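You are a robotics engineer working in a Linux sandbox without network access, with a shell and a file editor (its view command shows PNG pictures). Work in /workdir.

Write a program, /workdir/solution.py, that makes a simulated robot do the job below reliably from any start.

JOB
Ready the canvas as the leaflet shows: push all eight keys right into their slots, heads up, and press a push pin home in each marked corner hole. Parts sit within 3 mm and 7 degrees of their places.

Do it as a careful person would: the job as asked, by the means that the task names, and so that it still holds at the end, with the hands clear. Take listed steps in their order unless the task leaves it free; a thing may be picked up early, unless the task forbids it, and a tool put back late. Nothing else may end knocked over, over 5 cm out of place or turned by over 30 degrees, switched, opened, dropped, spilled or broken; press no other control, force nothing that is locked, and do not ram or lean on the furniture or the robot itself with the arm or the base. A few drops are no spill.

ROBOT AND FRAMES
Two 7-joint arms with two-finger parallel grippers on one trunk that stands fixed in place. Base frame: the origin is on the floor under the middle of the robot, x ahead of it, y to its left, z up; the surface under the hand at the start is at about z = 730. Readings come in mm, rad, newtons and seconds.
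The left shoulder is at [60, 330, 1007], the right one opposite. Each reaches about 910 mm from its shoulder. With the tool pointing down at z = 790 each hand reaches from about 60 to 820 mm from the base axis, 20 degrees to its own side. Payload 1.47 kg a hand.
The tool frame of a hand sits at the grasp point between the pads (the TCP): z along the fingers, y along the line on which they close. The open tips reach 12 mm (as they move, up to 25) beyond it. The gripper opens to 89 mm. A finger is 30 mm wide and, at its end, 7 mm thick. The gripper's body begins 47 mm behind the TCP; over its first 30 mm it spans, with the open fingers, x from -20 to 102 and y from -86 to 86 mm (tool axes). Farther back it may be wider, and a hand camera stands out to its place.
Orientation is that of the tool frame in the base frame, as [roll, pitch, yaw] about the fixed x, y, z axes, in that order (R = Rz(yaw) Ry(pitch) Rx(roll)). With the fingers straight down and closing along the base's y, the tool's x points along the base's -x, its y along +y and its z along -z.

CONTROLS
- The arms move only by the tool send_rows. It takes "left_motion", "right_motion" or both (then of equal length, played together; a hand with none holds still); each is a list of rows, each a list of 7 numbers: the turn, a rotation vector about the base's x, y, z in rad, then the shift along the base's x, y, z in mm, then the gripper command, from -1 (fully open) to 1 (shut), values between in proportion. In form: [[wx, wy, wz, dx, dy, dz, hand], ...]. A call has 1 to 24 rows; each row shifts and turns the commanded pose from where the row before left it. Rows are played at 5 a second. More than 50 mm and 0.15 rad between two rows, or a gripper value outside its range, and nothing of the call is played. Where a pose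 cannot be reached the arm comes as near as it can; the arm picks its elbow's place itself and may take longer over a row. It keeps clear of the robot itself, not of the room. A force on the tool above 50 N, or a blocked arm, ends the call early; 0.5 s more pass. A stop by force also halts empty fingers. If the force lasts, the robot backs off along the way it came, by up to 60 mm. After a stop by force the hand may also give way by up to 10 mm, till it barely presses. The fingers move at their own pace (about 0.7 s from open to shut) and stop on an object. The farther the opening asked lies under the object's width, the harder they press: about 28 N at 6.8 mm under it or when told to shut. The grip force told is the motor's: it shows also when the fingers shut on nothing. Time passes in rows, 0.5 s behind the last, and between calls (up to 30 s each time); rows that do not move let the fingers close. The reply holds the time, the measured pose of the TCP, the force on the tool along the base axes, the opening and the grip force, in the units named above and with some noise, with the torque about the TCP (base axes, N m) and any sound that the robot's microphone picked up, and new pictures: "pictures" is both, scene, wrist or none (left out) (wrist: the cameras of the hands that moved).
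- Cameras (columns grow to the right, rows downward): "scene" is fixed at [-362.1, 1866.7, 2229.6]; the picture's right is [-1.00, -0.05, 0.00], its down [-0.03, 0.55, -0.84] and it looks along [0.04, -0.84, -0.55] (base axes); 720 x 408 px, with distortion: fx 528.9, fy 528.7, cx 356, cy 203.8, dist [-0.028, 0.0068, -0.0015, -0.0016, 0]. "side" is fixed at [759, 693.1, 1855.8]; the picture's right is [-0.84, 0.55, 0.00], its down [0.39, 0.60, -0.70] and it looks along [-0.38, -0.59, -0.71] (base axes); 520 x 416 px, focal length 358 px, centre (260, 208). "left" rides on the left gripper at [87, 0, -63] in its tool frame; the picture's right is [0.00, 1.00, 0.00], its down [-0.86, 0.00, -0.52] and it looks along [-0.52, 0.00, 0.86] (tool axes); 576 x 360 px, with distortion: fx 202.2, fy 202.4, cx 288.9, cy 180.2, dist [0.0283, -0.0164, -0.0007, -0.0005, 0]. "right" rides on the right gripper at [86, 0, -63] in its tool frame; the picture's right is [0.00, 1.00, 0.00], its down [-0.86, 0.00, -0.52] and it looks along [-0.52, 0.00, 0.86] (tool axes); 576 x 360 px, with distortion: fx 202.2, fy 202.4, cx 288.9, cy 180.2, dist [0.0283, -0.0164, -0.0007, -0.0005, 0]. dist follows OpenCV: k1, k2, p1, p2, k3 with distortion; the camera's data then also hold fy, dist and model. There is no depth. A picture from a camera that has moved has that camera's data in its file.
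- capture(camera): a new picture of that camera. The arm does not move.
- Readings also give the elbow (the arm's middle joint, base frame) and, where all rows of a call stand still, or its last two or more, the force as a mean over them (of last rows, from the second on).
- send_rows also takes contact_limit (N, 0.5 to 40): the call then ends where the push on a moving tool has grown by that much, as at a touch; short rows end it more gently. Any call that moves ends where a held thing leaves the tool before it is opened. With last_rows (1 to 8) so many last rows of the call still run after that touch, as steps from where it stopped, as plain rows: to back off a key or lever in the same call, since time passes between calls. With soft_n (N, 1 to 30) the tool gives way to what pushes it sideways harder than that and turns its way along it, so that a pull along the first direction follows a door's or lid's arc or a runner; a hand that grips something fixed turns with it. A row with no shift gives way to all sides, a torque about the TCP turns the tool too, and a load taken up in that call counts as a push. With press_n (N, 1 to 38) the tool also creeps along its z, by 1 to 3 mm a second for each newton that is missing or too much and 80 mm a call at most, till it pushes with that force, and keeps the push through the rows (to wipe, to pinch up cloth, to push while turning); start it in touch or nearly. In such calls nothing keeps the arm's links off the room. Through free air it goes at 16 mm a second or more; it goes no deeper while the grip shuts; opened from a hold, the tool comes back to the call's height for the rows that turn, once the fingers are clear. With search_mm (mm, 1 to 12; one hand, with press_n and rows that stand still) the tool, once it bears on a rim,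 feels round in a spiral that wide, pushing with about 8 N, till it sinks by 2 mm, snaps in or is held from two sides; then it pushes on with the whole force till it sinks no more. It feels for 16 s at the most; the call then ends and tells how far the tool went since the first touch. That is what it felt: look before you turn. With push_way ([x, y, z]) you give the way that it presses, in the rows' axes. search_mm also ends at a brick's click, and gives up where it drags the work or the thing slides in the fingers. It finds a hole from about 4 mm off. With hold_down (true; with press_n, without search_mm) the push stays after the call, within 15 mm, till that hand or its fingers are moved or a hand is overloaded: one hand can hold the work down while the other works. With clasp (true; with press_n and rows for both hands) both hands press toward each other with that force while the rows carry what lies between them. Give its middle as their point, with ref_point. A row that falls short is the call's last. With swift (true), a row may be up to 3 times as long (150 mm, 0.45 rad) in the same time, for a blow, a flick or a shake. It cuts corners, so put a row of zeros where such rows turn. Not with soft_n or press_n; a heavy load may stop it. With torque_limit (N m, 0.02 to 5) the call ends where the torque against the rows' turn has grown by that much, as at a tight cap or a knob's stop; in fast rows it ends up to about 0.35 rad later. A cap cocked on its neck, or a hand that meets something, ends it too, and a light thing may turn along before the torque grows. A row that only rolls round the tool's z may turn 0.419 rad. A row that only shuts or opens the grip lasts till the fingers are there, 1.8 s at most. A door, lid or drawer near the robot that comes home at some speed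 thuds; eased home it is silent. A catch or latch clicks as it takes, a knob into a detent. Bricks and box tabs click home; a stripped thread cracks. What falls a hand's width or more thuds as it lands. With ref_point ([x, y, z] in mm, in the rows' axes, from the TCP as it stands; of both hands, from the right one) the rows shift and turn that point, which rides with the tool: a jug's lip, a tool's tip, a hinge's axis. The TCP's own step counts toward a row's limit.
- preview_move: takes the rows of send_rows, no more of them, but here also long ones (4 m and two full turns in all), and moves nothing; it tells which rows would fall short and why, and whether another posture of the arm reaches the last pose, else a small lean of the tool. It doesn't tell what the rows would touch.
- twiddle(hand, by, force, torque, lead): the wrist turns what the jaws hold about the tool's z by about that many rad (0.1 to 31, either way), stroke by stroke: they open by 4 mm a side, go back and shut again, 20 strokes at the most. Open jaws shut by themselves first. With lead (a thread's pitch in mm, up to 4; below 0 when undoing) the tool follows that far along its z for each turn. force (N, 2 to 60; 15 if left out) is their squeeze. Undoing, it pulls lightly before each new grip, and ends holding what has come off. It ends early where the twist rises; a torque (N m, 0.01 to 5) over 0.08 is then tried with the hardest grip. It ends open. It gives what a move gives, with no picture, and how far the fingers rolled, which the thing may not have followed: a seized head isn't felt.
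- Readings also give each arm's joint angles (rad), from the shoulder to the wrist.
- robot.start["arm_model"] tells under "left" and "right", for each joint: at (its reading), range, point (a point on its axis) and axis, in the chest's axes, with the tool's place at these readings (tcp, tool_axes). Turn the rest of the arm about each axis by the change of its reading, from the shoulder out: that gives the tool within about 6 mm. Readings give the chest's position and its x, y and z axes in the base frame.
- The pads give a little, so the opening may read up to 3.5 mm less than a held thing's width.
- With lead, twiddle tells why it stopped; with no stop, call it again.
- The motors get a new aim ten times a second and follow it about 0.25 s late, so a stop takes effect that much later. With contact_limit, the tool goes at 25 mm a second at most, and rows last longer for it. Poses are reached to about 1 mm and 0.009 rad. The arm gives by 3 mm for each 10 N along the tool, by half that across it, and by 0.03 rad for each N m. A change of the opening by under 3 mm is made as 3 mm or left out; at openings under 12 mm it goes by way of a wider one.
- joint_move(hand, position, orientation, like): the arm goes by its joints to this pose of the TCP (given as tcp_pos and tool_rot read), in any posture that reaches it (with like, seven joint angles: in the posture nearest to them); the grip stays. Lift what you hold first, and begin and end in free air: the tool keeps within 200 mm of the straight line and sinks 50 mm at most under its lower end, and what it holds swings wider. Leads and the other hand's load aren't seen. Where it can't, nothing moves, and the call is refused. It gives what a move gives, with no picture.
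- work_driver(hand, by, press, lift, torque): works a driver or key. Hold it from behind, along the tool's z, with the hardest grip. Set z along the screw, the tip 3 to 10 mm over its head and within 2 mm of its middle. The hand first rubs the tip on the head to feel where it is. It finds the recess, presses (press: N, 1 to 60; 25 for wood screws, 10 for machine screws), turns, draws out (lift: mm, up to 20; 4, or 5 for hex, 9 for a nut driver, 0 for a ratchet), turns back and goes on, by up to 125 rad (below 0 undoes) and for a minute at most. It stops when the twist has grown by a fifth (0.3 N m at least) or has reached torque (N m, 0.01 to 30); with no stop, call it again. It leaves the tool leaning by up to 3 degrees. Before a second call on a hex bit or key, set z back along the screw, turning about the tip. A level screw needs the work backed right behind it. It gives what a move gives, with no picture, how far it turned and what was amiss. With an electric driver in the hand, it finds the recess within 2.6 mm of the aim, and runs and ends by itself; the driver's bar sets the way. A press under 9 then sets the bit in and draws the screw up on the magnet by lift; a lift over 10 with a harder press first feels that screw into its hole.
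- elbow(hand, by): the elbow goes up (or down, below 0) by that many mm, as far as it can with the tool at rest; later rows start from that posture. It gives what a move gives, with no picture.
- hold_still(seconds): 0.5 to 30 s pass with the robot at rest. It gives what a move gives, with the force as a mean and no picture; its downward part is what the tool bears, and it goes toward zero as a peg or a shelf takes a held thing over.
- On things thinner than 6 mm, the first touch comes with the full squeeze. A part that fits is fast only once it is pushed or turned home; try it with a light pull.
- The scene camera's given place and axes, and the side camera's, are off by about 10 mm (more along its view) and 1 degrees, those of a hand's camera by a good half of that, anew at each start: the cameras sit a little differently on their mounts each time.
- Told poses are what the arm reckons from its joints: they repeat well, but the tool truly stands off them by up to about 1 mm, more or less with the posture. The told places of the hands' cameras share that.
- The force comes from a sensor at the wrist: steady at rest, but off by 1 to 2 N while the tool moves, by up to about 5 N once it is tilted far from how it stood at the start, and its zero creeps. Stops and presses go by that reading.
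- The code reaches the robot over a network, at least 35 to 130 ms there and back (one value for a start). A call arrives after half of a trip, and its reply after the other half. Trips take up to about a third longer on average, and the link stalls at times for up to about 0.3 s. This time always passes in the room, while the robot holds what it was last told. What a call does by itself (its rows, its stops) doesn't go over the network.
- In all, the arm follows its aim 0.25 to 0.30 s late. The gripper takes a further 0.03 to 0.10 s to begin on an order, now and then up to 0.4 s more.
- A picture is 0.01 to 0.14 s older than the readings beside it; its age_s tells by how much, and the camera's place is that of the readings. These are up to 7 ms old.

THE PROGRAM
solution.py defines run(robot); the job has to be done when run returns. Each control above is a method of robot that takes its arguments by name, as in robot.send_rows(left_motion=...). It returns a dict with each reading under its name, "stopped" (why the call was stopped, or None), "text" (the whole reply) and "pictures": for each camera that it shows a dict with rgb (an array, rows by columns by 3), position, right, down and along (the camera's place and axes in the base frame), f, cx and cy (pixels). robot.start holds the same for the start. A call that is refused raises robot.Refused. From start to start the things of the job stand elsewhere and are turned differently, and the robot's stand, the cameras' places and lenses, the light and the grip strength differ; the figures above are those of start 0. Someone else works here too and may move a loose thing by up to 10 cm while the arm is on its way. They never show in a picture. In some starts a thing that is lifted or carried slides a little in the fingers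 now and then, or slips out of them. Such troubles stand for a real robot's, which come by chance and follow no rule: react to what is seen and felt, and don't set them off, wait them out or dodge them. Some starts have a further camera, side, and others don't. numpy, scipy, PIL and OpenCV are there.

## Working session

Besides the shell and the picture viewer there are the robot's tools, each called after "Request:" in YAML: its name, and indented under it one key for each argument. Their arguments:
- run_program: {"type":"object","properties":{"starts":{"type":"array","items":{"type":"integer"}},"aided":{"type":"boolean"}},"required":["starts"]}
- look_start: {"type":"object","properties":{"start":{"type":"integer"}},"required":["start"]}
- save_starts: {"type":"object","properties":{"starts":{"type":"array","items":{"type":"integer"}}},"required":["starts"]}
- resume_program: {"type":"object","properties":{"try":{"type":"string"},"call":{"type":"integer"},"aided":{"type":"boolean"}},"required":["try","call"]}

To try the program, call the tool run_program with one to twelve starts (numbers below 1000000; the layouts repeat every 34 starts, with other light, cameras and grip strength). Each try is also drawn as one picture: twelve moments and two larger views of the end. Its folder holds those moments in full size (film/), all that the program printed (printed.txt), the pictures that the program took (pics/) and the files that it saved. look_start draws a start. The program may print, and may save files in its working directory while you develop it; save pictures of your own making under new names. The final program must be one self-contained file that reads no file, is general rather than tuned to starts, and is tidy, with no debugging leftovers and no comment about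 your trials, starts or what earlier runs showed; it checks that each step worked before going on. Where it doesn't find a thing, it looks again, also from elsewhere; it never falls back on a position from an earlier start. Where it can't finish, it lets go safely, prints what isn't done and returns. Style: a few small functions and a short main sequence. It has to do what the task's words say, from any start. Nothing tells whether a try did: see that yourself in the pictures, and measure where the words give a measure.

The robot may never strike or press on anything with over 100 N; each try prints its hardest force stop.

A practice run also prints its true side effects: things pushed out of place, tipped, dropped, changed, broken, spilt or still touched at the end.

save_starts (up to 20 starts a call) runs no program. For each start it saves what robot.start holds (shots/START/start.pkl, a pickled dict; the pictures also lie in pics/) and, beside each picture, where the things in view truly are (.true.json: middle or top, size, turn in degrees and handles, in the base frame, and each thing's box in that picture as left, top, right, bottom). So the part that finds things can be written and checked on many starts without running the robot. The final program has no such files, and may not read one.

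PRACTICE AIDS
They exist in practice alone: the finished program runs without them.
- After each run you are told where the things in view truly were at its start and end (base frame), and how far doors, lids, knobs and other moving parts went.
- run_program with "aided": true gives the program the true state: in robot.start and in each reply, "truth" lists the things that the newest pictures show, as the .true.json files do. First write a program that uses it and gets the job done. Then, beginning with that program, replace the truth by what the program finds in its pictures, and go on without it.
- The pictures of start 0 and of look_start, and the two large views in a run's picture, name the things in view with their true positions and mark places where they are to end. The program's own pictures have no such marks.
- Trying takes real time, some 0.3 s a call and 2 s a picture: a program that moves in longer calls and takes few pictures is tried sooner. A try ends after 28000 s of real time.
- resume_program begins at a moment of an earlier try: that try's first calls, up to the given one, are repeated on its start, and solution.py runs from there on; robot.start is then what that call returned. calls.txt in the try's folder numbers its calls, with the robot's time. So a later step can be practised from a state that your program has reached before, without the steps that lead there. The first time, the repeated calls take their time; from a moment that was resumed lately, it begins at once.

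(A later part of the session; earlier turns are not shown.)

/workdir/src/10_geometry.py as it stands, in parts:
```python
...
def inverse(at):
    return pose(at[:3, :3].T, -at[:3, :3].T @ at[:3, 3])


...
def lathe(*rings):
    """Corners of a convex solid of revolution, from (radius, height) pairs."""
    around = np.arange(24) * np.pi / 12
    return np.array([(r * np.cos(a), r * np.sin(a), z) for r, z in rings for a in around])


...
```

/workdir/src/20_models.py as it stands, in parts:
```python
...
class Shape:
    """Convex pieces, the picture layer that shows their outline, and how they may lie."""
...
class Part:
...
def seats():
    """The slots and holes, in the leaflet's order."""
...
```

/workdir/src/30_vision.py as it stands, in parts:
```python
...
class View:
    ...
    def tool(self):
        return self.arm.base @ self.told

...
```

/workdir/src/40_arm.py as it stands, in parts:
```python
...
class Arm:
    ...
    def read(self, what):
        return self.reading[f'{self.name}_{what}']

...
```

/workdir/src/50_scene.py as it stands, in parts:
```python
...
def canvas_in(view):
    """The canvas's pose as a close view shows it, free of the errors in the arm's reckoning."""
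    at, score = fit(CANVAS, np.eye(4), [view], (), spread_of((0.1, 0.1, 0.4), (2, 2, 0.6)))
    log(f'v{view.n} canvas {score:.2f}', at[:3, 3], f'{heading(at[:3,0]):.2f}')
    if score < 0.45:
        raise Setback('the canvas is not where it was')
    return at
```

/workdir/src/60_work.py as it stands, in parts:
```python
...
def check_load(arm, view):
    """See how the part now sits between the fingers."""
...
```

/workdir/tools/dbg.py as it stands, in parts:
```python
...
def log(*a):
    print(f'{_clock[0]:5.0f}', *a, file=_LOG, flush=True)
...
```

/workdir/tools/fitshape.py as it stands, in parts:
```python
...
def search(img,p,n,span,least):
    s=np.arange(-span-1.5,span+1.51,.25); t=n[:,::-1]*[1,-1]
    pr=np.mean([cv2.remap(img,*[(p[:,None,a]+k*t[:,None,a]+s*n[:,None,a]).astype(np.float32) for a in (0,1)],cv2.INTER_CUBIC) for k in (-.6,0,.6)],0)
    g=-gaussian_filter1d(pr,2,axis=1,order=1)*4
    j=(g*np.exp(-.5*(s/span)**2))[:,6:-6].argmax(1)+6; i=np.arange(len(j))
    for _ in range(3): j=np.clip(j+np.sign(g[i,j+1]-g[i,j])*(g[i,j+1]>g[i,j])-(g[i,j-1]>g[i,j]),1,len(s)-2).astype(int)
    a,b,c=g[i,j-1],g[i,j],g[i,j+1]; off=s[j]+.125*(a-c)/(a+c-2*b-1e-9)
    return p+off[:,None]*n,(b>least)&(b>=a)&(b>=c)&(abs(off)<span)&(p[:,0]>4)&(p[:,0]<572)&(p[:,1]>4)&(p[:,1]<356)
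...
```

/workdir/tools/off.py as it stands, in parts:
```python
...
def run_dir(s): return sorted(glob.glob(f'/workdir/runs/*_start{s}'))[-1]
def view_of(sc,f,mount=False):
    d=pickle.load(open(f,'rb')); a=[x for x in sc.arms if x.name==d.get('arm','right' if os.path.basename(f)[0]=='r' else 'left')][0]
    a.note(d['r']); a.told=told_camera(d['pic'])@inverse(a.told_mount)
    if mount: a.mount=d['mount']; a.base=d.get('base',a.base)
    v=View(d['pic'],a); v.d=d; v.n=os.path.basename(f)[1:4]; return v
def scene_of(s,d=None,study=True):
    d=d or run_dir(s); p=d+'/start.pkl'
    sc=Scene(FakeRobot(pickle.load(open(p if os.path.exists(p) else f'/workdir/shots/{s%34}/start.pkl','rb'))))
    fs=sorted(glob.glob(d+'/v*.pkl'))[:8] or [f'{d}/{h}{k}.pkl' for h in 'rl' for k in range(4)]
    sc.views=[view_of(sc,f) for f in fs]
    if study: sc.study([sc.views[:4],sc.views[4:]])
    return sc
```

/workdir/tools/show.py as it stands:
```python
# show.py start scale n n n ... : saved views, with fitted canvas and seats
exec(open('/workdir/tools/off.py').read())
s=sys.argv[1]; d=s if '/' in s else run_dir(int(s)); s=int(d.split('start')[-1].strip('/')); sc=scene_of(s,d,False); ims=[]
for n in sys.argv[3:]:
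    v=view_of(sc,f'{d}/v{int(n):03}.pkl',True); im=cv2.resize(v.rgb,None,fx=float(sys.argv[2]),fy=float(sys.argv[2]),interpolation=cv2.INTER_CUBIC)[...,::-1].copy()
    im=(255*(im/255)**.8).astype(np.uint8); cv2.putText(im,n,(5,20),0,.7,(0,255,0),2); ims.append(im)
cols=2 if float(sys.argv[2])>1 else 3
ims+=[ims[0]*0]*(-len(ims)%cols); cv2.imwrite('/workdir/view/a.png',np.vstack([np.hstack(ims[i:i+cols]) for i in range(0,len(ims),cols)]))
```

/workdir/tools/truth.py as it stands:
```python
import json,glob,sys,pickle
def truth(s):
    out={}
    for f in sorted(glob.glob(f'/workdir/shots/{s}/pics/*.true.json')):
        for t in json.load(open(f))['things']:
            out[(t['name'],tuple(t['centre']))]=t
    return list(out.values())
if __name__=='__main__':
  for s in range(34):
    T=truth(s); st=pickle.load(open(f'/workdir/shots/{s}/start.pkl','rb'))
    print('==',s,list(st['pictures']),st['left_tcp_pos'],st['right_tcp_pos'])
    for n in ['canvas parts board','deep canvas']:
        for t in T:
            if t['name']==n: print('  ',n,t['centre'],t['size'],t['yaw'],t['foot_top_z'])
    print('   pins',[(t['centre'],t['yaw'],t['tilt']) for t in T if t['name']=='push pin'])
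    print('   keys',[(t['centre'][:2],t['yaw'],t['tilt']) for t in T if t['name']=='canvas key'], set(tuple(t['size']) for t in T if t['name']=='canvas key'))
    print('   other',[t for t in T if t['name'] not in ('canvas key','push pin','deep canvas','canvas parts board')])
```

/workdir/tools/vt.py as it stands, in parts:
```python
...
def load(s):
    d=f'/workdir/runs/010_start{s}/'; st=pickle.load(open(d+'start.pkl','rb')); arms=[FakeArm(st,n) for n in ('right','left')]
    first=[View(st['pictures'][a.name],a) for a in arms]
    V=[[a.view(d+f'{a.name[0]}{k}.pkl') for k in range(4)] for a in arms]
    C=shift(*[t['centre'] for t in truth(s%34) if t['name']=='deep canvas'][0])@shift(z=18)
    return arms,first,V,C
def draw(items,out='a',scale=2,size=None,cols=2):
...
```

```bash
cd /workdir; cat > tools/sb.sh <<'E'
# sb.sh before start... : the log lines before each setback
n=$1; shift
for s in "$@"; do d=$(ls -d /workdir/runs/*_start$s | tail -1); echo "#### $s"; grep -B$n SETBACK $d/log.txt | cut -c1-170; done
E
bash tools/sb.sh 7 70 90 132; grep -B22 -A8 SETBACK runs/014_start81/log.txt | cut -c1-170
```

```text
#### 70
   92 v11 refit key 1.00 [-0.27  0.25  0.16]
   99 gripped 8.0 [-0.23  0.64 -0.01] [0.2, -0.1, 0.6]
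  107 v12 canvas 0.61 [-0.17 -0.01  0.5 ] -0.08
  107 load 1.00 n 60 rot [-0.27  1.34  0.12] mid [1.14 0.07 0.37]
  117 touch [ 0.56 -0.01 -0.22] [1.9, -0.6, -0.5] 8.0   [0.328, 0.639, 0.131, 1.714, 0.098, 0.724, -1.206]
  122 v13 canvas 0.71 [-0.63 -0.11  0.22] 0.11
  122 gap None felt 0.0 [ 7.75  0.02  0.06 20.  ]
  122 SETBACK the key is not in its seat
--
  295 v31 refit key 1.00 [-0.52 -0.24  0.08]
  302 gripped 8.0 [0.05 0.22 0.62] [0.0, 0.6, 2.7]
  310 v32 canvas 0.92 [-0.42  0.54  0.3 ] -0.13
  310 load 1.00 n 65 rot [-0.07  0.27  0.1 ] mid [0.41 0.   0.17]
  319 touch [ 0.59 -0.4  -0.09] [-1.0, -3.1, -1.0] 8.0   [2.983, -1.025, -2.054, 1.611, -1.161, 1.087, 1.264]
  323 v33 canvas 0.99 [-0.32  0.6   0.31] -0.18
  323 gap None felt 0.0 [ 5.5   0.02  0.13 23.  ]
  323 SETBACK the key is not in its seat
--
  411 v45 refit key 0.97 [-0.36 -0.13  0.05]
  418 gripped 8.0 [-0.14  0.23  0.76] [0.2, 0.4, 0.4]
  425 v46 canvas 0.82 [-0.35 -0.41  0.4 ] -0.03
  425 load 0.98 n 67 rot [-0.13  1.23  0.12] mid [0.46 0.01 0.74]
  434 touch [ 1.39 -0.04 -0.31] [2.3, 2.2, -0.3] 8.0   [0.965, 0.794, -0.34, 1.478, 0.19, 0.794, 0.607]
  438 v47 canvas 0.93 [-0.57 -0.9   0.39] 0.03
  438 gap None felt 0.0 [ 5.    0.02  0.17 22.  ]
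  438 SETBACK the key is not in its seat
--
  627 v67 canvas 0.85 [1.52 0.1  0.53] -0.16
  627 gap 0.25 felt -0.5 [ 0.25  0.11  0.34 17.  ]
  627 == far right hole
  632 PLAN right pin 17.7 [-187. -159.   -6.] lean 19@-16 camz -0.3 w -40 r 473 -> [  71. -103.   37.] lean 50@150 camz 0.8 w -61 r 558
  638 v68 refit pin 0.92 [-0.46  0.91  0.09]
  645 gripped 17.6 [0.08 0.33 0.9 ] [0.4, 0.8, 2.7]
  654 v69 canvas 0.31 [1.06 0.58 0.01] 0.10
  654 SETBACK the canvas is not where it was
--
  782 back [-0.43 -1.82  0.73] [2.4, 0.7, 8.8] ['heard: snap']
  785 v82 canvas 0.89 [-1.13 -0.18  0.31] -0.10
  785 gap 0.75 felt 4.8 [ 0.75  0.1   0.42 16.  ]
  785 == near right hole
  790 PLAN left pin 2.8 [-157.  126.   -4.] lean 21@96 camz 0.2 w -17 r 430 -> [-113.  235.   -5.] lean 15@180 camz 0.3 w 18 r 413
  795 v83 refit pin 1.00 [0.29 0.27 0.02]
  803 gripped 0.0 [ 0.11  0.18 -0.21] [0.3, 0.5, 0.7]
  803 SETBACK the grip on a pin failed
#### 90
  232 v23 refit key 0.94 [-0.03 -0.32  0.1 ]
  239 gripped 7.9 [-0.24  0.95  0.6 ] [0.3, 0.2, 0.9]
  246 v24 canvas 0.92 [-0.43  0.54  0.38] -0.02
  246 load 1.00 n 63 rot [-0.18 -0.01  0.08] mid [-1.89  0.02 -0.14]
  256 touch [ 0.66  0.07 -0.68] [0.4, -2.0, -0.2] 7.9   [1.206, 0.88, -0.681, 1.499, 0.539, 0.824, 0.398]
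  260 v25 canvas 0.96 [-0.32  0.6   0.24] -0.01
  260 gap None felt 0.0 [ 5.25  0.02  0.16 22.  ]
  260 SETBACK the key is not in its seat
--
  344 v37 refit key 1.00 [-0.14  0.1   0.09]
  350 gripped 7.9 [ 0.29 -0.57  0.42] [-0.5, -0.3, 3.2]
  357 v38 canvas 0.92 [-0.2  -2.02  0.39] -0.29
  357 load 0.94 n 78 rot [ 0.05  0.38 -0.02] mid [ 0.19 -0.02  0.38]
  367 touch [-0.51  0.14 -0.54] [-1.2, 3.4, -2.2] 7.9   [0.873, 0.681, -0.269, 1.662, 0.094, 0.689, 0.6]
  370 v39 canvas 0.99 [ 0.16 -1.96  0.48] -0.04
  370 gap None felt 0.5 [ 5.25  0.02  0.19 22.  ]
  370 SETBACK the key is not in its seat
#### 132
  163 PLAN right key 0 [ -7. -80.  11.] lean 10@-90 camz 0.2 w 61 r 472 -> [ 18. -80.  11.] lean 10@-90 camz 0.2 w 63 r 494
  170 v17 canvas 0.71 [ 0.69  0.06 -0.18] -0.03
  177 press 8 [-2.82 -0.9   0.33] [0.6, 0.2, 0.4]  []
  180 press 9 [40.05 -0.59  0.26] [-9.9, -3.0, 4.6]  []
  182 back [38.   -0.73  0.97] [0.8, 0.2, 0.4] []
  186 v18 canvas 0.68 [ 0.27 -0.16 -0.77] 0.01
  186 gap 16.25 felt -40.0 [16.25  0.06  0.3  13.  ]
  186 SETBACK the key in the lower far right slot is not home
  570 touch [-0.62  0.62 14.25] [0.3, 0.0, -0.4] 18.1 STOP  [-0.597, -1.04, 1.716, 2.651, -0.702, -0.023, 2.121]
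  574 touch [ 0.66  0.68 13.77] [-0.1, -0.3, 0.3] 18.1 STOP  [-0.609, -1.037, 1.721, 2.641, -0.7, -0.023, 2.112]
  578 touch [-0.11 -0.32 13.87] [-0.3, 0.5, 0.6] 18.1 STOP  [-0.599, -1.037, 1.721, 2.646, -0.686, -0.017, 2.101]
  581 touch [-0.12  0.18 13.77] [-0.4, 0.0, 0.3] 18.1 STOP  [-0.602, -1.045, 1.723, 2.655, -0.661, -0.035, 2.08]
  586 v53 canvas 0.79 [-1.03  0.06 -0.13] 0.01
  586 load 0.97 n 29 rot [ 0.34 -6.76  0.86] mid [ 0.37 -0.   -0.99]
  592 touch [-0.17 -0.19 14.58] [0.2, 0.1, -0.3] 18.1 STOP  [-0.642, -0.929, 1.784, 2.541, -1.358, 0.23, 2.756]
  596 touch [-0.18  0.55 14.31] [0.1, -0.1, -0.5] 18.1 STOP  [-0.634, -0.923, 1.784, 2.546, -1.349, 0.236, 2.749]
  600 touch [ 0.17  0.87 14.09] [0.2, -0.3, 0.2] 17.6 STOP  [-0.654, -0.942, 1.777, 2.534, -1.375, 0.206, 2.775]
  603 touch [ 0.12  0.85 13.78] [0.1, 0.0, -0.2] 17.6 STOP  [-0.634, -0.942, 1.775, 2.548, -1.365, 0.213, 2.777]
  607 touch [ 0.18  0.04 13.57] [-0.3, -0.1, -0.9] 17.6 STOP  [-0.648, -0.944, 1.784, 2.536, -1.351, 0.215, 2.763]
  611 touch [ 0.14  0.37 13.42] [0.2, -0.5, -0.8] 17.6 STOP  [-0.642, -0.932, 1.787, 2.539, -1.332, 0.227, 2.74]
  615 touch [ 0.37  0.52 12.89] [0.1, 0.3, -0.5] 17.6 STOP  [-0.644, -0.958, 1.772, 2.543, -1.382, 0.192, 2.787]
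  620 v54 canvas 0.81 [-0.9   0.09 -0.27] 0.05
  620 load 0.90 n 27 rot [  0.2  -10.7    0.36] mid [ 1.11 -0.03 -2.23]
  626 touch [-0.07  1.2  15.09] [-0.2, -0.4, -0.2] 17.6 STOP  [-0.735, -0.85, 2.009, 2.501, -1.484, 0.585, 2.969]
  629 touch [-0.38  0.31 14.73] [0.4, -0.3, -0.6] 17.6 STOP  [-0.723, -0.841, 2.011, 2.508, -1.464, 0.59, 2.951]
  633 touch [-0.38 -0.09 14.42] [0.4, -0.6, 0.1] 17.6 STOP  [-0.742, -0.857, 2.007, 2.498, -1.484, 0.574, 2.965]
  637 touch [-0.66  0.97 14.53] [-0.4, -0.2, 0.2] 17.6 STOP  [-0.723, -0.85, 2.004, 2.512, -1.478, 0.579, 2.967]
  641 touch [-0.14  0.66 13.89] [-0.2, -0.2, -0.3] 17.6 STOP  [-0.737, -0.866, 2.009, 2.492, -1.484, 0.571, 2.971]
  645 touch [ 0.17  0.86 13.45] [-0.1, 0.0, -0.3] 17.6 STOP  [-0.731, -0.857, 2.011, 2.492, -1.456, 0.576, 2.95]
  649 touch [ 0.22  0.65 12.86] [-0.1, 0.4, 0.2] 17.6 STOP  [-0.73, -0.873, 2.007, 2.505, -1.487, 0.569, 2.985]
  653 SETBACK the pin does not go in
  654 PLAN left pin None [-105. -109.   84.] lean 77@180 camz 1.0 w 78 r 340 -> [ -81. -240.    4.] lean 21@150 camz 0.4 w 29 r 482
  665 laid [-1.31 -0.96 -3.11] [0.3, 0.2, -0.5]
  718 survey right 0.87 [480.06 119.62 776.68] -0.02
  718 survey left 0.87 [478.78 120.33 776.77] 0.12
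  718 gaps 0.75 -1.0 1.0 -1.25 -0.75 0.25 -0.25 0.0 0.0 0.25 0.0 None loose p
  718 == near right hole
  727 PLAN right pin 22 [-101. -231.   -7.] lean 8@-162 camz 0.1 w -67 r 355 -> [-101. -235.   -7.] lean 5@180 camz 0.1 w -36 r 367
  733 v63 refit pin 1.00 [-0.68  0.19 -0.07]
```

```bash
cd /workdir; grep -B16 "163 PLAN" runs/014_start132/log.txt | cut -c1-150; grep -A2 -h "PLAN.* 2.8 " runs/014*/log.txt | cut -c1-150; grep -h -B1 -A1 "press 32" runs/014*/log.txt | grep -v "^--" | cut -c7-90 | paste - - - | sed 's/  */ /g'; grep -B12 "570 touch" runs/014_start81/log.txt | cut -c1-150; python3 tools/show.py 81 1.4 51 52 53 54; cp view/a.png view/b.png; python3 tools/show.py 70 1.4 13 33 69 83
```

```text
  105 load 1.00 n 59 rot [-0.06  0.77  0.13] mid [-0.22 -0.02  0.47]
  115 touch [ 1.25  0.1  -0.06] [3.0, 0.4, -1.2] 7.9   [2.663, -0.393, -2.201, 2.368, -0.367, 0.492, -0.836]
  119 v13 canvas 0.85 [-0.85 -0.64  0.15] 0.15
  119 gap 0.25 felt 0.0 [ 0.25  0.06  0.43 22.  ]
  119 == lower far right slot
  123 PLAN right key 8 [-134. -242.   -6.] lean 0@-108 camz 0.0 w -18 r 305 -> [ 30. -78.   9.] lean 0@0 camz 0.0 w -121 r 526
  127 v14 refit key 1.00 [0.35 0.07 0.27]
  134 gripped 7.9 [-0.1   0.31  0.23] [0.2, 0.3, 0.3]
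  142 v15 canvas 0.87 [-0.89 -0.31  0.06] 0.13
  142 load 0.82 n 97 rot [ 0.58  5.07 -0.21] mid [ 1.62 -0.17 -2.61]
  150 touch [-18.77   0.25  -0.78] [-0.7, 0.3, 0.1] 7.9 STOP  [0.387, 0.4, 0.157, 2.117, 0.031, 0.6, 2.075]
  155 touch [-16.11   0.39   0.66] [-0.1, 0.4, -0.1] 7.9 STOP  [0.382, 0.394, 0.157, 2.115, 0.042, 0.599, 2.072]
  157 press [-15.61  -0.     0.71] [-7.9, 0.3, 0.7] 7.9   
  159 unload [-15.5   -0.06   2.38] [-2.4, 0.8, -0.5] 7.9   
  163 v16 canvas 0.90 [ 0.72 -0.07  0.27] 0.07
  163 gap 19.75 felt 15.5 [19.75  0.16  0.41 17.  ]
  163 PLAN right key 0 [ -7. -80.  11.] lean 10@-90 camz 0.2 w 61 r 472 -> [ 18. -80.  11.] lean 10@-90 camz 0.2 w 63 r 494
  532 PLAN left pin 2.8 [-180.  140.    1.] lean 11@-142 camz -0.2 w -107 r 286 -> [-113.  235.   -7.] lean 15@180 camz 0.3 w 17 r 256
  543 v50 refit pin 0.97 [0.59 0.65 0.02]
  549 gripped 2.9 [ 0.15  0.22 -0.13] [0.2, 0.4, 0.1]
--
  620 PLAN left pin 2.8 [-193.   23.   -8.] lean 4@60 camz -0.1 w 116 r 361 -> [-104.  227.   -8.] lean 5@30 camz -0.1 w 42 r 343
  627 v57 refit pin 1.00 [ 0.64 -1.01 -0.24]
  634 gripped 2.9 [-0.13 -0.92  0.07] [0.5, -0.1, 0.0]
--
  790 PLAN left pin 2.8 [-157.  126.   -4.] lean 21@96 camz 0.2 w -17 r 430 -> [-113.  235.   -5.] lean 15@180 camz 0.3 w 18 r 413
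  795 v83 refit pin 1.00 [0.29 0.27 0.02]
  803 gripped 0.0 [ 0.11  0.18 -0.21] [0.3, 0.5, 0.7]
--
  345 PLAN left pin 17.7 [-157.   31.   21.] lean 10@141 camz 0.2 w -3 r 278 -> [ 84. 113.  42.] lean 10@165 camz 0.2 w -4 r 473
  348 v34 refit pin 1.00 [ 0.13  0.59 -0.02]
  354 gripped 17.6 [-0.21  0.66 -0.43] [0.6, 0.2, -0.2]
--
  653 PLAN right pin 2.8 [-198.  -87.   -7.] lean 16@-113 camz 0.3 w 13 r 400 -> [-113. -235.   -7.] lean 15@180 camz 0.3 w -16 r 410
  657 v65 refit pin 1.00 [ 1.06 -0.16  0.1 ]
  664 gripped 2.9 [-0.24 -0.62  0.  ] [0.0, 0.6, 0.2]
press 8 [ 1.13 -0.86 5.7 ] [-0.8, 0.1, 8.2] []	press 32 [ 0.39 -0.28 0.2 ] [-1.3, 1.2, 30.5] ['heard: snap']	back [-2.54 3.61 1.11] [3.0, -0.9, 6.0] []
press 8 [ 1.73 -0.38 5.18] [0.5, -0.9, 7.9] []	press 32 [ 2.89 -2.33 4.03] [-0.8, -0.1, 32.7] []	back [-1.76 2.45 4.05] [0.1, -0.1, -0.1] ['heard: snap']
press 8 [1.02 1.75 5.61] [-0.1, 0.4, 8.3] []	press 32 [ 1.7 1.91 -0.29] [-1.8, -0.6, 32.0] ['heard: snap']	back [-1.45 -0.28 0.32] [3.3, 3.0, 7.8] []
press 8 [1.24 1.02 5.05] [-0.3, 0.4, 8.4] []	press 32 [ 0.2 -0.07 -0.26] [-3.9, -0.5, 31.3] ['heard: snap']	back [-5.35 -2.69 0.33] [1.9, 1.0, 2.5] []
press 8 [ 1.07 -1.34 5.64] [0.3, 0.3, 7.9] []	press 32 [ 4.65 -4.14 3.61] [-1.5, 1.3, 31.6] []	back [ 0.5 -1.03 0.13] [3.0, -0.8, 10.2] ['heard: snap']
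press 8 [ 1.66 -1.33 5.03] [0.0, 0.5, 8.8] []	press 32 [ 1.3 -0.82 -0.47] [-1.9, 1.2, 31.3] ['heard: snap']	back [-2.84 2.27 0.11] [3.3, -2.3, 6.3] []
press 8 [2.3 0.12 5.71] [-2.4, -1.0, 7.8] []	press 32 [4.48 0.95 4.77] [-2.9, -1.8, 31.5] []	back [-0.43 -1.82 0.73] [2.4, 0.7, 8.8] ['heard: snap']
press 8 [ 1.32 -1.54 5.47] [-0.9, -0.6, 7.0] []	press 32 [-1.46 -0.81 0. ] [-2.1, 0.6, 24.1] ['heard: snap']	back [-6.11 0.89 0.73] [0.7, 0.1, 0.7] []
press 8 [ 2.61 -0.08 4.94] [0.0, -0.1, 7.5] []	press 32 [ 4.27 -1.25 3.35] [-1.0, -0.1, 31.0] []	back [-3.65 2.19 3.13] [-0.3, 0.1, 0.0] ['heard: snap']
press 8 [ 1.63 -1.56 4.48] [-0.5, 0.7, 8.3] []	press 32 [ 3.55 -3.26 3.82] [-0.8, 0.4, 32.1] []	back [-1.19 0.42 -0.2 ] [2.4, -1.4, 7.4] ['heard: snap']
press 8 [0.97 1.71 5.05] [-0.1, -0.9, 7.9] []	press 32 [-1.4 -0.12 -0.03] [-1.5, -2.4, 29.4] ['heard: snap']	back [-3.48 -3.72 0.83] [2.5, 1.7, 3.5] []
press 8 [ 0.6 -0.56 5.29] [-1.3, 0.2, 7.0] []	press 32 [-1.33 -0.44 0. ] [-4.3, 1.6, 27.8] ['heard: snap']	back [-2.9 0.24 0.43] [4.1, -0.4, 8.7] []
press 8 [1.84 0.14 5.09] [-1.4, 2.5, 9.1] []	press 32 [ 0.82 0.94 -0.11] [-1.8, 2.2, 31.3] ['heard: snap']	back [-2.52 3.18 0.69] [2.4, -1.9, 5.4] []
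press 8 [1.66 1.6 5.01] [-0.7, 0.0, 8.1] []	press 32 [4.66 3.75 4.09] [-1.5, -0.7, 32.5] []	back [-0.2 0.76 0.13] [2.4, 0.9, 10.4] ['heard: snap']
press 8 [0.86 0.85 5.54] [-1.4, 0.5, 7.6] []	press 32 [1.37 1.33 4.88] [-2.1, -0.6, 32.3] []	back [-5.23 -2.93 0.5 ] [2.0, 0.6, 2.9] ['heard: snap']
  519 laid [-0.72  0.03  1.93] [0.3, -0.3, -0.1]
  524 v50 refit pin 1.00 [ 0.14  3.91 -0.11]
  524    REPOSTURE [0.852, -0.435, -1.745, 2.864, -1.822, -0.354, 0.403] every row is in reach
  533    now [-0.45, -0.297, -0.051, 2.192, -0.017, 1.246, -2.065]
  533 PLAN left pin 17.7 [-61. 221.  -7.] lean 35@-31 camz -0.6 w -24 r 485 -> [-106. -112.   34.] lean 60@180 camz 0.9 w 73 r 345
  537 v51 refit pin 0.96 [ 2.53 -0.81 -0.63]
  544 gripped 18.1 [-0.61 -0.   -0.25] [0.8, 0.0, 0.0]
  552 v52 canvas 0.82 [-0.85  0.4  -0.2 ] 0.01
  552 load 1.00 n 30 rot [-0.17  1.23  0.29] mid [0.21 0.06 0.63]
  559 touch [-0.32  0.6  14.41] [-0.4, 0.0, -0.1] 18.1 STOP  [-0.604, -1.033, 1.716, 2.644, -0.717, -0.017, 2.129]
  563 touch [ 0.52  0.23 14.17] [-0.2, -0.3, -0.2] 18.1 STOP  [-0.599, -1.03, 1.714, 2.646, -0.717, -0.016, 2.121]
  566 touch [ 0.77 -0.44 14.17] [0.1, 0.0, 0.0] 18.1 STOP  [-0.609, -1.031, 1.712, 2.646, -0.712, -0.031, 2.117]
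  570 touch [-0.62  0.62 14.25] [0.3, 0.0, -0.4] 18.1 STOP  [-0.597, -1.04, 1.716, 2.651, -0.702, -0.023, 2.121]
```

View /workdir/view/b.png

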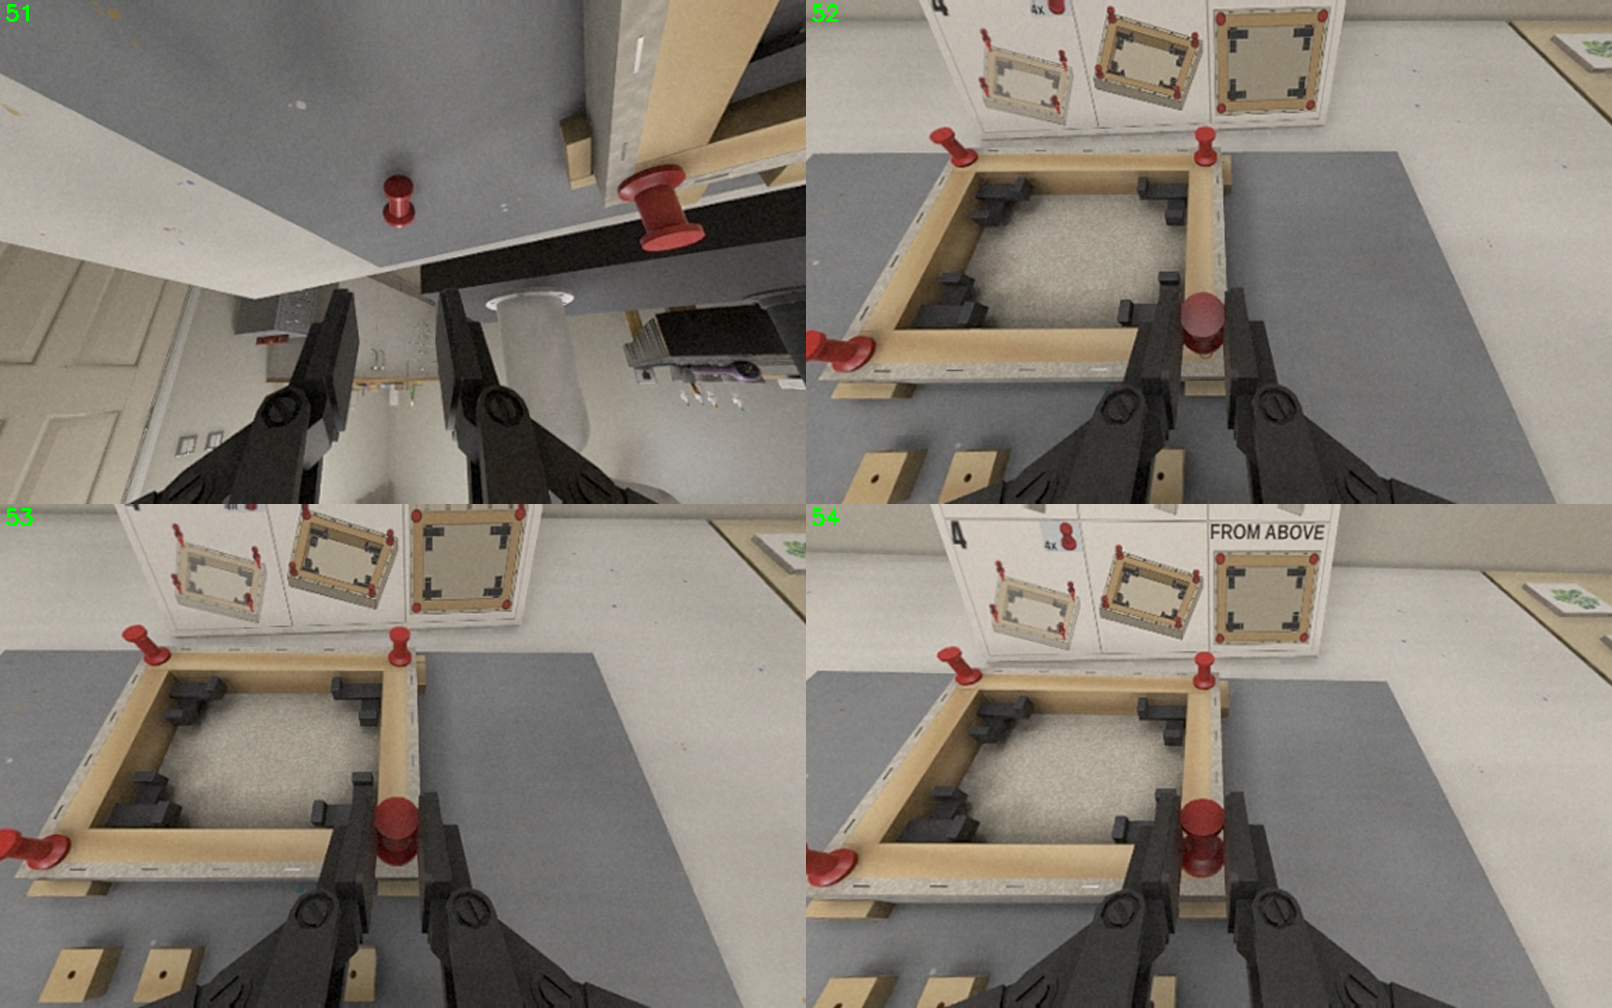

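View /workdir/view/a.png

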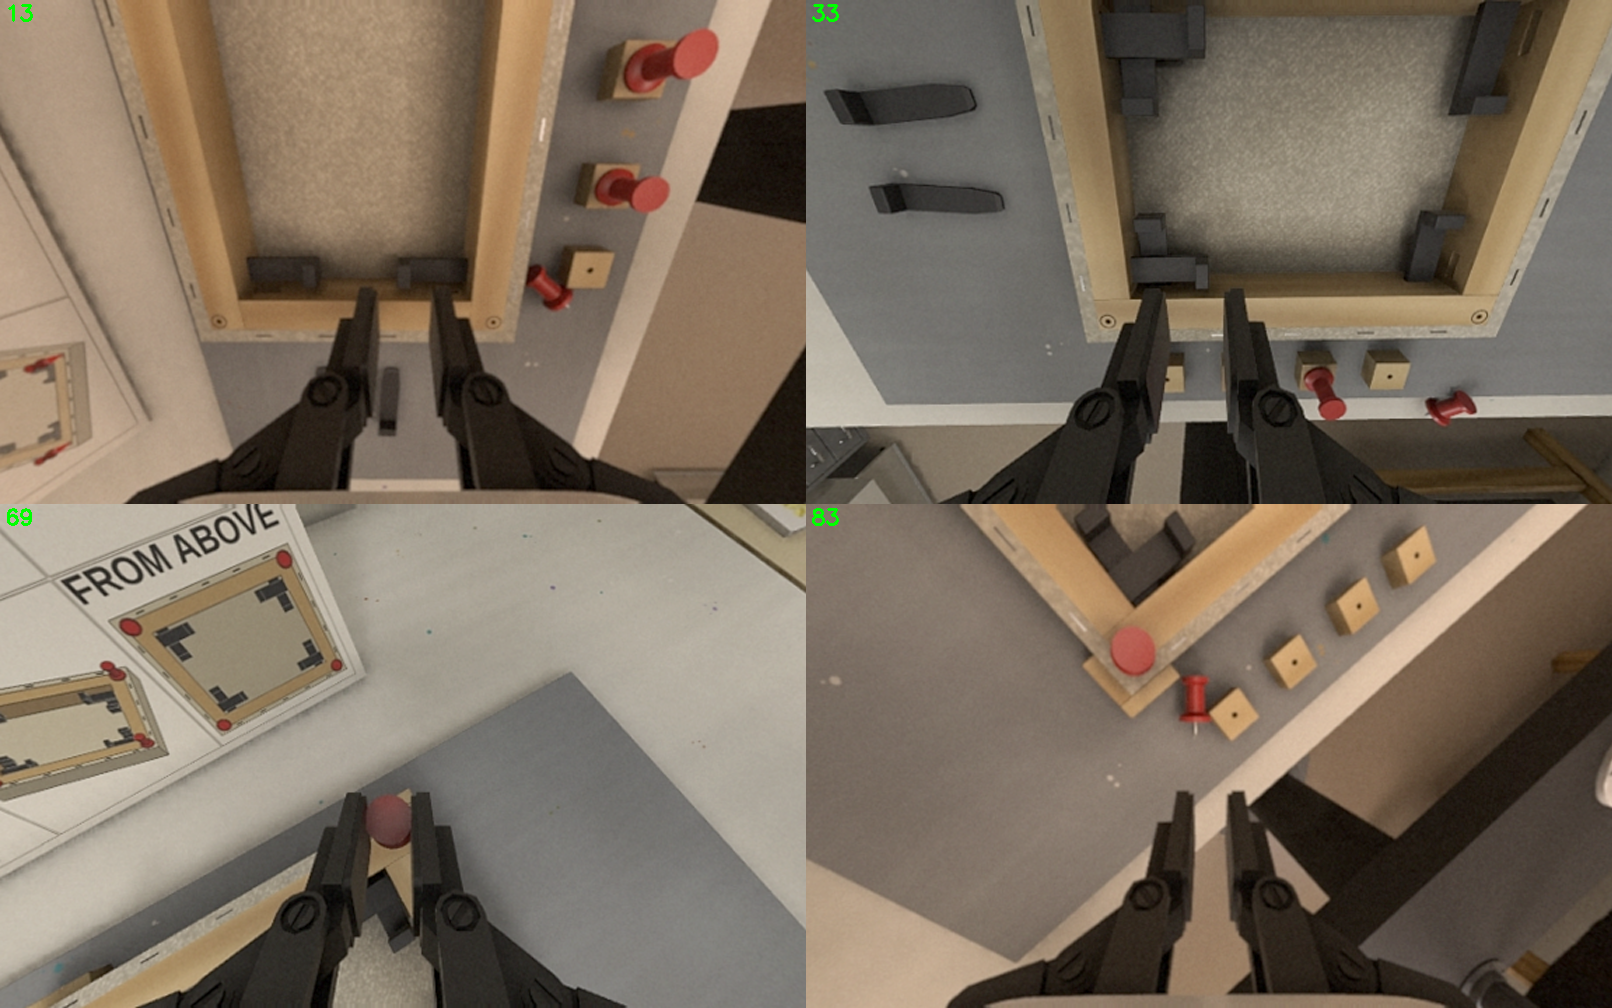

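```bash
cd /workdir; cat > /tmp/t.py <<'E'
exec(open('/workdir/tools/off.py').read())
RING=Shape([lathe((4,0),(4,.01))],'dark'); its=[]
class Fix(View):
    camera=None
def freeze(v):
    f=Fix.__new__(Fix); vars(f).update(vars(v)); f.camera=v.camera; return f
for s,n,seat in ((81,52,11),(81,53,11),(81,54,11),(132,15,2)):
    d=run_dir(s); sc=scene_of(s,d,False); v=view_of(sc,f'{d}/v{n:03}.pkl',True); a=v.arm
    k=Key if v.d['load'][0]=='key' else Pin; a.load=Part(k,v.d['load'][1]); before=v.tool@a.load.at
    c=canvas_in(v); check_load(a,v); at=v.tool@a.load.at
    print(n,inverse(c@sc.seats[seat].at)@at)
    its.append((freeze(v),[(k.shape,at)]+([(RING,c@sc.seats[seat].at)] if k is Pin else [])))
draw(its,scale=6,size=(620,520))
E
python3 /tmp/t.py
```

```text
  552 v052 canvas 0.82 [-0.85  0.4  -0.2 ] 0.01
  552 load 1.00 n 30 rot [-0.17  1.23  0.29] mid [0.21 0.06 0.63]
52 [[-0.01  1.   -0.02  0.25]
 [-1.   -0.01 -0.    0.06]
 [-0.    0.02  1.   56.51]
 [ 0.    0.    0.    1.  ]]
  586 v053 canvas 0.79 [-1.03  0.06 -0.13] 0.01
  586 load 0.97 n 29 rot [ 0.34 -6.76  0.86] mid [ 0.37 -0.   -0.99]
53 [[-0.    0.99  0.12 -3.81]
 [-1.   -0.   -0.01 -0.15]
 [-0.01 -0.12  0.99 57.72]
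 [ 0.    0.    0.    1.  ]]
  620 v054 canvas 0.81 [-0.9   0.09 -0.27] 0.05
  620 load 0.90 n 27 rot [  0.2  -10.7    0.36] mid [ 1.11 -0.03 -2.23]
54 [[-0.01  0.98  0.18 -6.15]
 [-1.   -0.01 -0.   -0.66]
 [-0.   -0.18  0.98 58.67]
 [ 0.    0.    0.    1.  ]]
  142 v015 canvas 0.87 [-0.89 -0.31  0.06] 0.13
  142 load 0.82 n 97 rot [ 0.58  5.07 -0.21] mid [ 1.62 -0.17 -2.61]
15 [[  1.    -0.    -0.01 -22.72]
 [  0.     1.     0.09  -2.1 ]
 [  0.01  -0.09   1.    68.8 ]
 [  0.     0.     0.     1.  ]]
```

View /workdir/view/a.png

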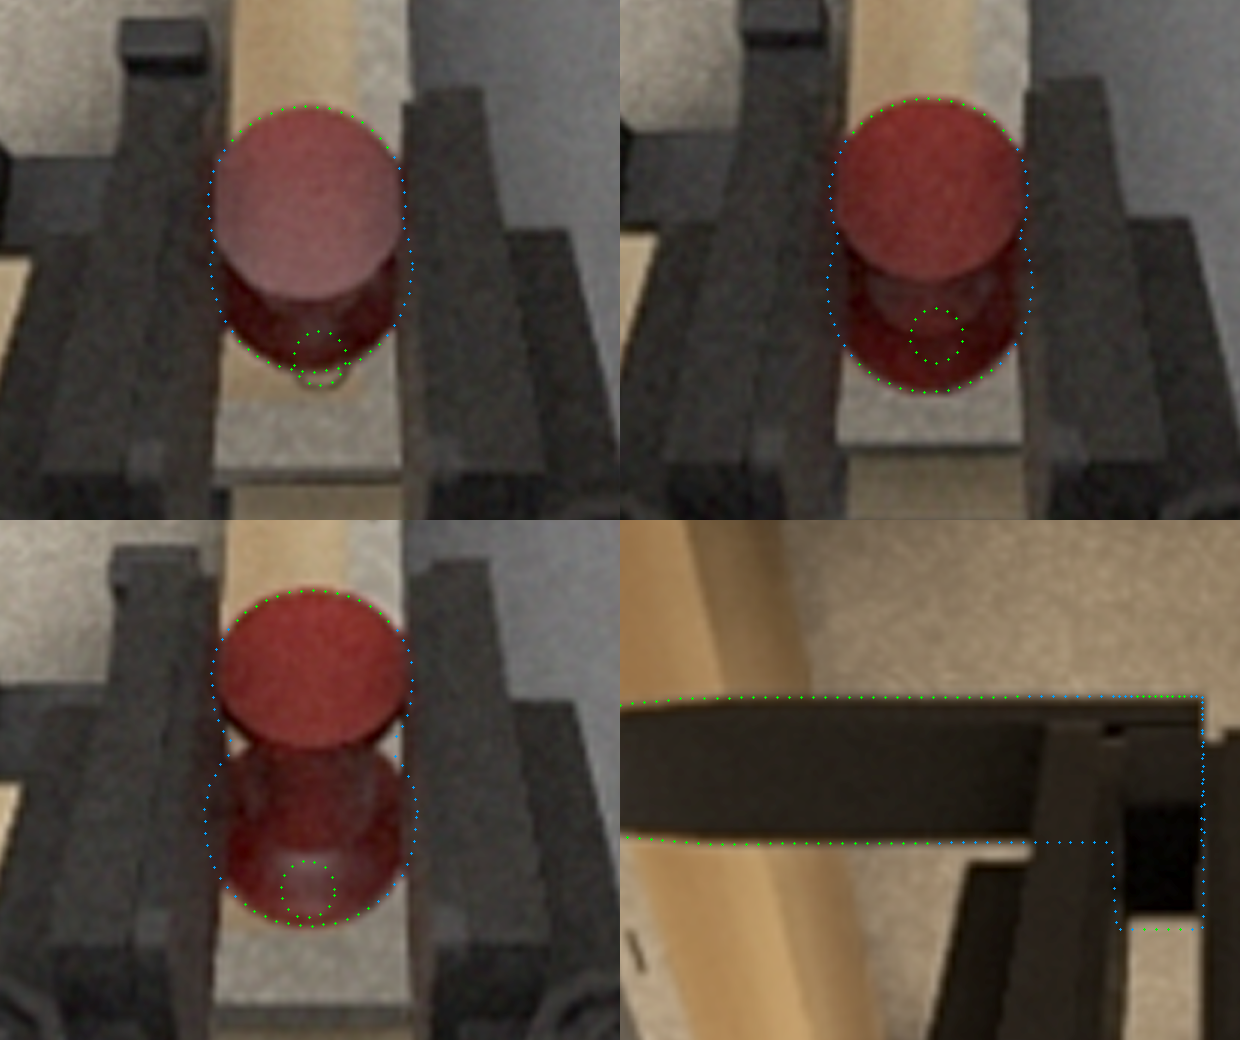

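```bash
cd /workdir; cat > tools/ins.py <<'E'
# ins.py kind glob : one line for each insertion
import sys,glob,re
for f in sorted(glob.glob(f'/workdir/runs/{sys.argv[2]}/log.txt')):
    cur=None; rows=[]
    for l in open(f):
        l=re.sub(r'\s+',' ',l).replace('[ ','[').replace(' ]',']'); w=l.split()
        if w[1]=='PLAN':
            cur=None
            if w[3]==sys.argv[1] and w[4] not in('0','None'): cur=[f.split('_start')[1].split('/')[0],w[0],w[2][0],re.search(r'-> .*lean (\S+ camz \S+)',l).group(1).replace('camz ','')]; rows.append(cur)
        elif cur is not None:
            if w[1]=='gripped': cur.append('w'+w[2])
            elif 'canvas' in w[2:3]: cur.append('c'+w[3]) if not any(x[0]=='T' for x in cur) else 0
            elif w[1]=='load': cur.append('L'+w[2]+str([round(float(x),1) for x in re.findall(r'-?\d+\.\d*',l)[1:]]).replace(',',''))
            elif w[1] in('touch','press','unload') and w[2][0]=='[':
                v=[float(x) for x in re.findall(r'-?\d+\.\d*',l)[:3]]; cur.append(w[1][0].upper()+'%.1f'%(v[2] if sys.argv[1]=='pin' else -v[0]))
            elif w[1]=='laid': cur.append('laid')
    for r in rows:
        if any(x[0]=='T' for x in r) and (len(sys.argv)<4 or sum(x[0]=='T' for x in r)>1 or any(x[0]=='L' and float(x[1:5])<float(sys.argv[3]) for x in r)): print(*r)
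E
python3 tools/ins.py pin '014*' | cut -c1-200; python3 tools/ins.py key '014*' | cut -c1-120
```

```text
132 464 r 80@165 1.0 w17.5 c0.72 L0.90[-0.4 -0.1 -1.9 -1.1 0.0 -1.0] T11.0 T9.8 P4.8 U4.8
132 572 l 70@180 0.9 w17.5 c0.88 L0.96[0.2 0.7 -0.1 -1.2 -0.0 -0.6] T6.8 P4.5 U4.5
132 652 l 70@-165 0.9 w18.0 c0.79 L1.00[1.9 0.1 3.0 -2.0 -0.2 -1.0] T6.6 P4.3 U4.3
132 742 r 60@180 0.9 w17.5 c0.80 L0.83[0.5 0.6 0.9 0.2 -0.0 0.3] T8.2 P6.1 U6.1
70 530 l 20@165 0.3 w17.6 c0.86 L0.93[0.7 1.0 0.4 1.2 -0.0 1.2] T7.6 P5.2 U5.3
70 580 l 10@150 0.2 w17.6 c0.98 L0.48[-1.5 1.0 -0.2 1.2 0.0 0.9] T7.0 P4.7 U4.5
70 726 r 80@-120 1.0 w17.6 c0.87 L1.00[0.1 0.3 0.2 0.4 -0.1 -0.4] T6.1 P4.6 U4.6
81 345 l 10@165 0.2 w17.6 c0.93 L1.00[-0.6 -0.2 -0.3 0.9 0.1 0.4] T7.1 P5.1 U5.2
81 388 l 10@165 0.2 w17.6 c0.98 L0.97[0.6 -0.5 0.3 0.6 0.0 0.3] T8.4 P5.6 U5.5
81 430 l 70@105 0.9 w17.6 c0.87 L0.93[-0.1 2.0 -0.4 -0.8 0.0 -0.2] T6.8 P4.6 U4.5
81 533 l 60@180 0.9 w18.1 c0.82 L1.00[-0.2 1.2 0.3 0.2 0.1 0.6] T14.4 T14.2 T14.2 T14.2 T13.8 T13.9 T13.8 L0.97[0.3 -6.8 0.9 0.4 -0.0 -1.0] T14.6 T14.3 T14.1 T13.8 T13.6 T13.4 T12.9 L0.90[0.2 -10.7 0.
81 757 r 80@-90 1.0 w17.6 c0.78 L0.93[0.9 0.7 4.4 -1.3 -0.1 -0.9] T7.1 P4.5 U4.6
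90 422 l 20@165 0.3 w17.6 c0.87 L0.87[0.3 -0.2 0.3 -0.4 -0.1 -0.1] T11.8 T11.2 T11.7 T6.0 P4.5 U4.5
90 487 l 50@105 -0.8 w18.0 c0.90 L1.00[2.8 -0.4 -1.1 -0.0 -0.1 1.4] T7.5 P5.5 U5.5
90 585 l 70@105 0.9 w17.6 c0.85 L0.83[0.1 1.6 -0.2 -0.3 -0.0 0.2] T11.7 T11.8 T7.5 P4.1 U4.1
90 682 r 70@165 0.9 w17.6 c0.82 L0.93[-0.6 0.9 -0.6 0.2 0.1 0.5] T8.2 P5.6 U5.6
132 44 l 10@90 0.2 w7.9 c0.66 L1.00[-0.1 -0.2 0.0 -0.7 0.0 -0.1] T-1.1
132 86 l 10@90 0.2 w7.9 c0.70 L1.00[-0.1 0.8 0.1 -0.2 -0.0 0.5] T-1.2
132 123 r 0@0 0.0 w7.9 c0.87 L0.82[0.6 5.1 -0.2 1.6 -0.2 -2.6] T18.8 T16.1 P15.6 U15.5
132 248 r 0@180 0.0 w7.9 c0.70 L1.00[-0.2 0.3 0.2 -0.8 -0.0 0.2] T0.4
132 279 r 10@-90 0.2 w7.9 c0.65 L1.00[0.0 0.5 0.0 -0.0 -0.0 0.7] T-1.1
132 313 r 10@180 0.2 w7.9 c0.93 L0.71[0.0 -2.3 -0.0 -1.3 0.0 0.1] T-0.6
132 349 l 20@180 0.3 w7.9 c0.87 L0.97[0.1 -0.2 -0.2 -1.3 0.0 -0.5] T-0.9
132 383 l 10@0 -0.2 w7.9 c0.95 L0.94[-0.2 -0.7 0.2 -0.3 0.0 -0.2] T-0.9
132 419 r 10@-180 -0.2 w7.9 c0.95 L0.90[0.1 -0.6 -0.1 -0.8 0.1 0.3] T19.5 T19.5 T-0.6
70 46 l 10@90 -0.2 w8.0 c0.85 L1.00[-0.0 1.8 -0.1 0.4 0.1 0.3] T-1.1
70 88 l 10@90 0.2 w8.0 c0.61 L1.00[-0.3 1.3 0.1 1.1 0.1 0.4] T-0.6
70 186 r 10@-90 -0.2 w8.0 c0.88 L1.00[-0.2 -0.4 0.2 -0.1 -0.1 0.1] T-0.6
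70 223 r 10@-90 0.2 w8.0 c0.73 L1.00[-0.0 0.3 0.0 0.2 0.0 0.5] T-1.2
70 257 r 30@180 0.5 w8.0 c0.94 L0.61[-0.1 0.8 0.3 2.3 -0.1 0.7] T-1.3
70 291 r 10@180 0.2 w8.0 c0.92 L1.00[-0.1 0.3 0.1 0.4 0.0 0.2] T-0.6
70 370 l 30@180 0.5 w8.0 c0.91 L0.66[-0.1 -1.1 0.0 1.5 0.0 1.1] T-1.2
70 407 l 10@180 0.2 w8.0 c0.82 L0.98[-0.1 1.2 0.1 0.5 0.0 0.7] T-1.4
81 49 l 0@180 0.0 w8.0 c0.93 L1.00[-0.2 1.1 0.2 0.3 0.0 0.5] T-1.4
81 88 l 10@90 0.2 w8.0 c0.82 L1.00[-0.1 1.2 0.0 0.9 0.0 0.3] T-1.5
81 121 l 10@90 0.2 w8.0 c0.93 L1.00[0.1 -1.3 -0.1 0.7 -0.0 0.2] T-0.7
81 159 r 10@-90 0.2 w8.0 c0.70 L1.00[0.0 0.1 -0.1 -0.6 0.0 0.6] T-1.7
81 214 l 10@0 -0.2 w8.0 c0.95 L0.91[0.4 -2.1 -0.4 -0.1 -0.0 -0.1] T19.0 T19.1 T-1.0
81 256 l 10@180 0.2 w8.0 c0.90 L0.96[-0.0 -0.0 0.0 0.6 0.0 0.8] T-0.5
81 287 l 10@180 0.2 w8.0 c0.94 L0.89[-0.0 -2.1 -0.1 0.6 -0.0 0.8] T-0.8
81 316 l 10@180 0.2 w8.0 c0.90 L1.00[-0.3 -1.0 0.3 0.6 -0.0 0.1] T-1.0
90 44 l 10@90 -0.2 w7.9 c0.91 L1.00[-0.1 1.1 0.1 -1.3 -0.0 0.6] T-0.9
90 92 l 10@90 0.2 w7.9 c0.77 L1.00[0.1 1.5 -0.1 -0.1 0.0 0.5] T-0.8
90 130 r 10@-90 -0.2 w7.9 c0.91 L1.00[-0.1 1.3 0.1 -0.7 -0.1 0.5] T-1.0
90 164 r 10@-90 0.2 w7.9 c0.79 L1.00[-0.2 0.2 0.1 -1.0 0.0 0.6] T-0.7
90 196 r 30@180 0.5 w7.9 c0.92 L0.54[-0.0 -1.4 0.1 1.1 -0.0 0.8] T-1.8
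90 229 r 10@180 0.2 w7.9 c0.92 L1.00[-0.2 -0.0 0.1 -1.9 0.0 -0.1] T-0.7
90 303 l 30@180 0.5 w7.9 c0.91 L0.64[-0.0 -0.3 -0.1 1.7 0.0 1.2] T-0.6
90 340 l 10@180 0.2 w7.9 c0.92 L0.94[0.1 0.4 -0.0 0.2 -0.0 0.4] T0.5
```

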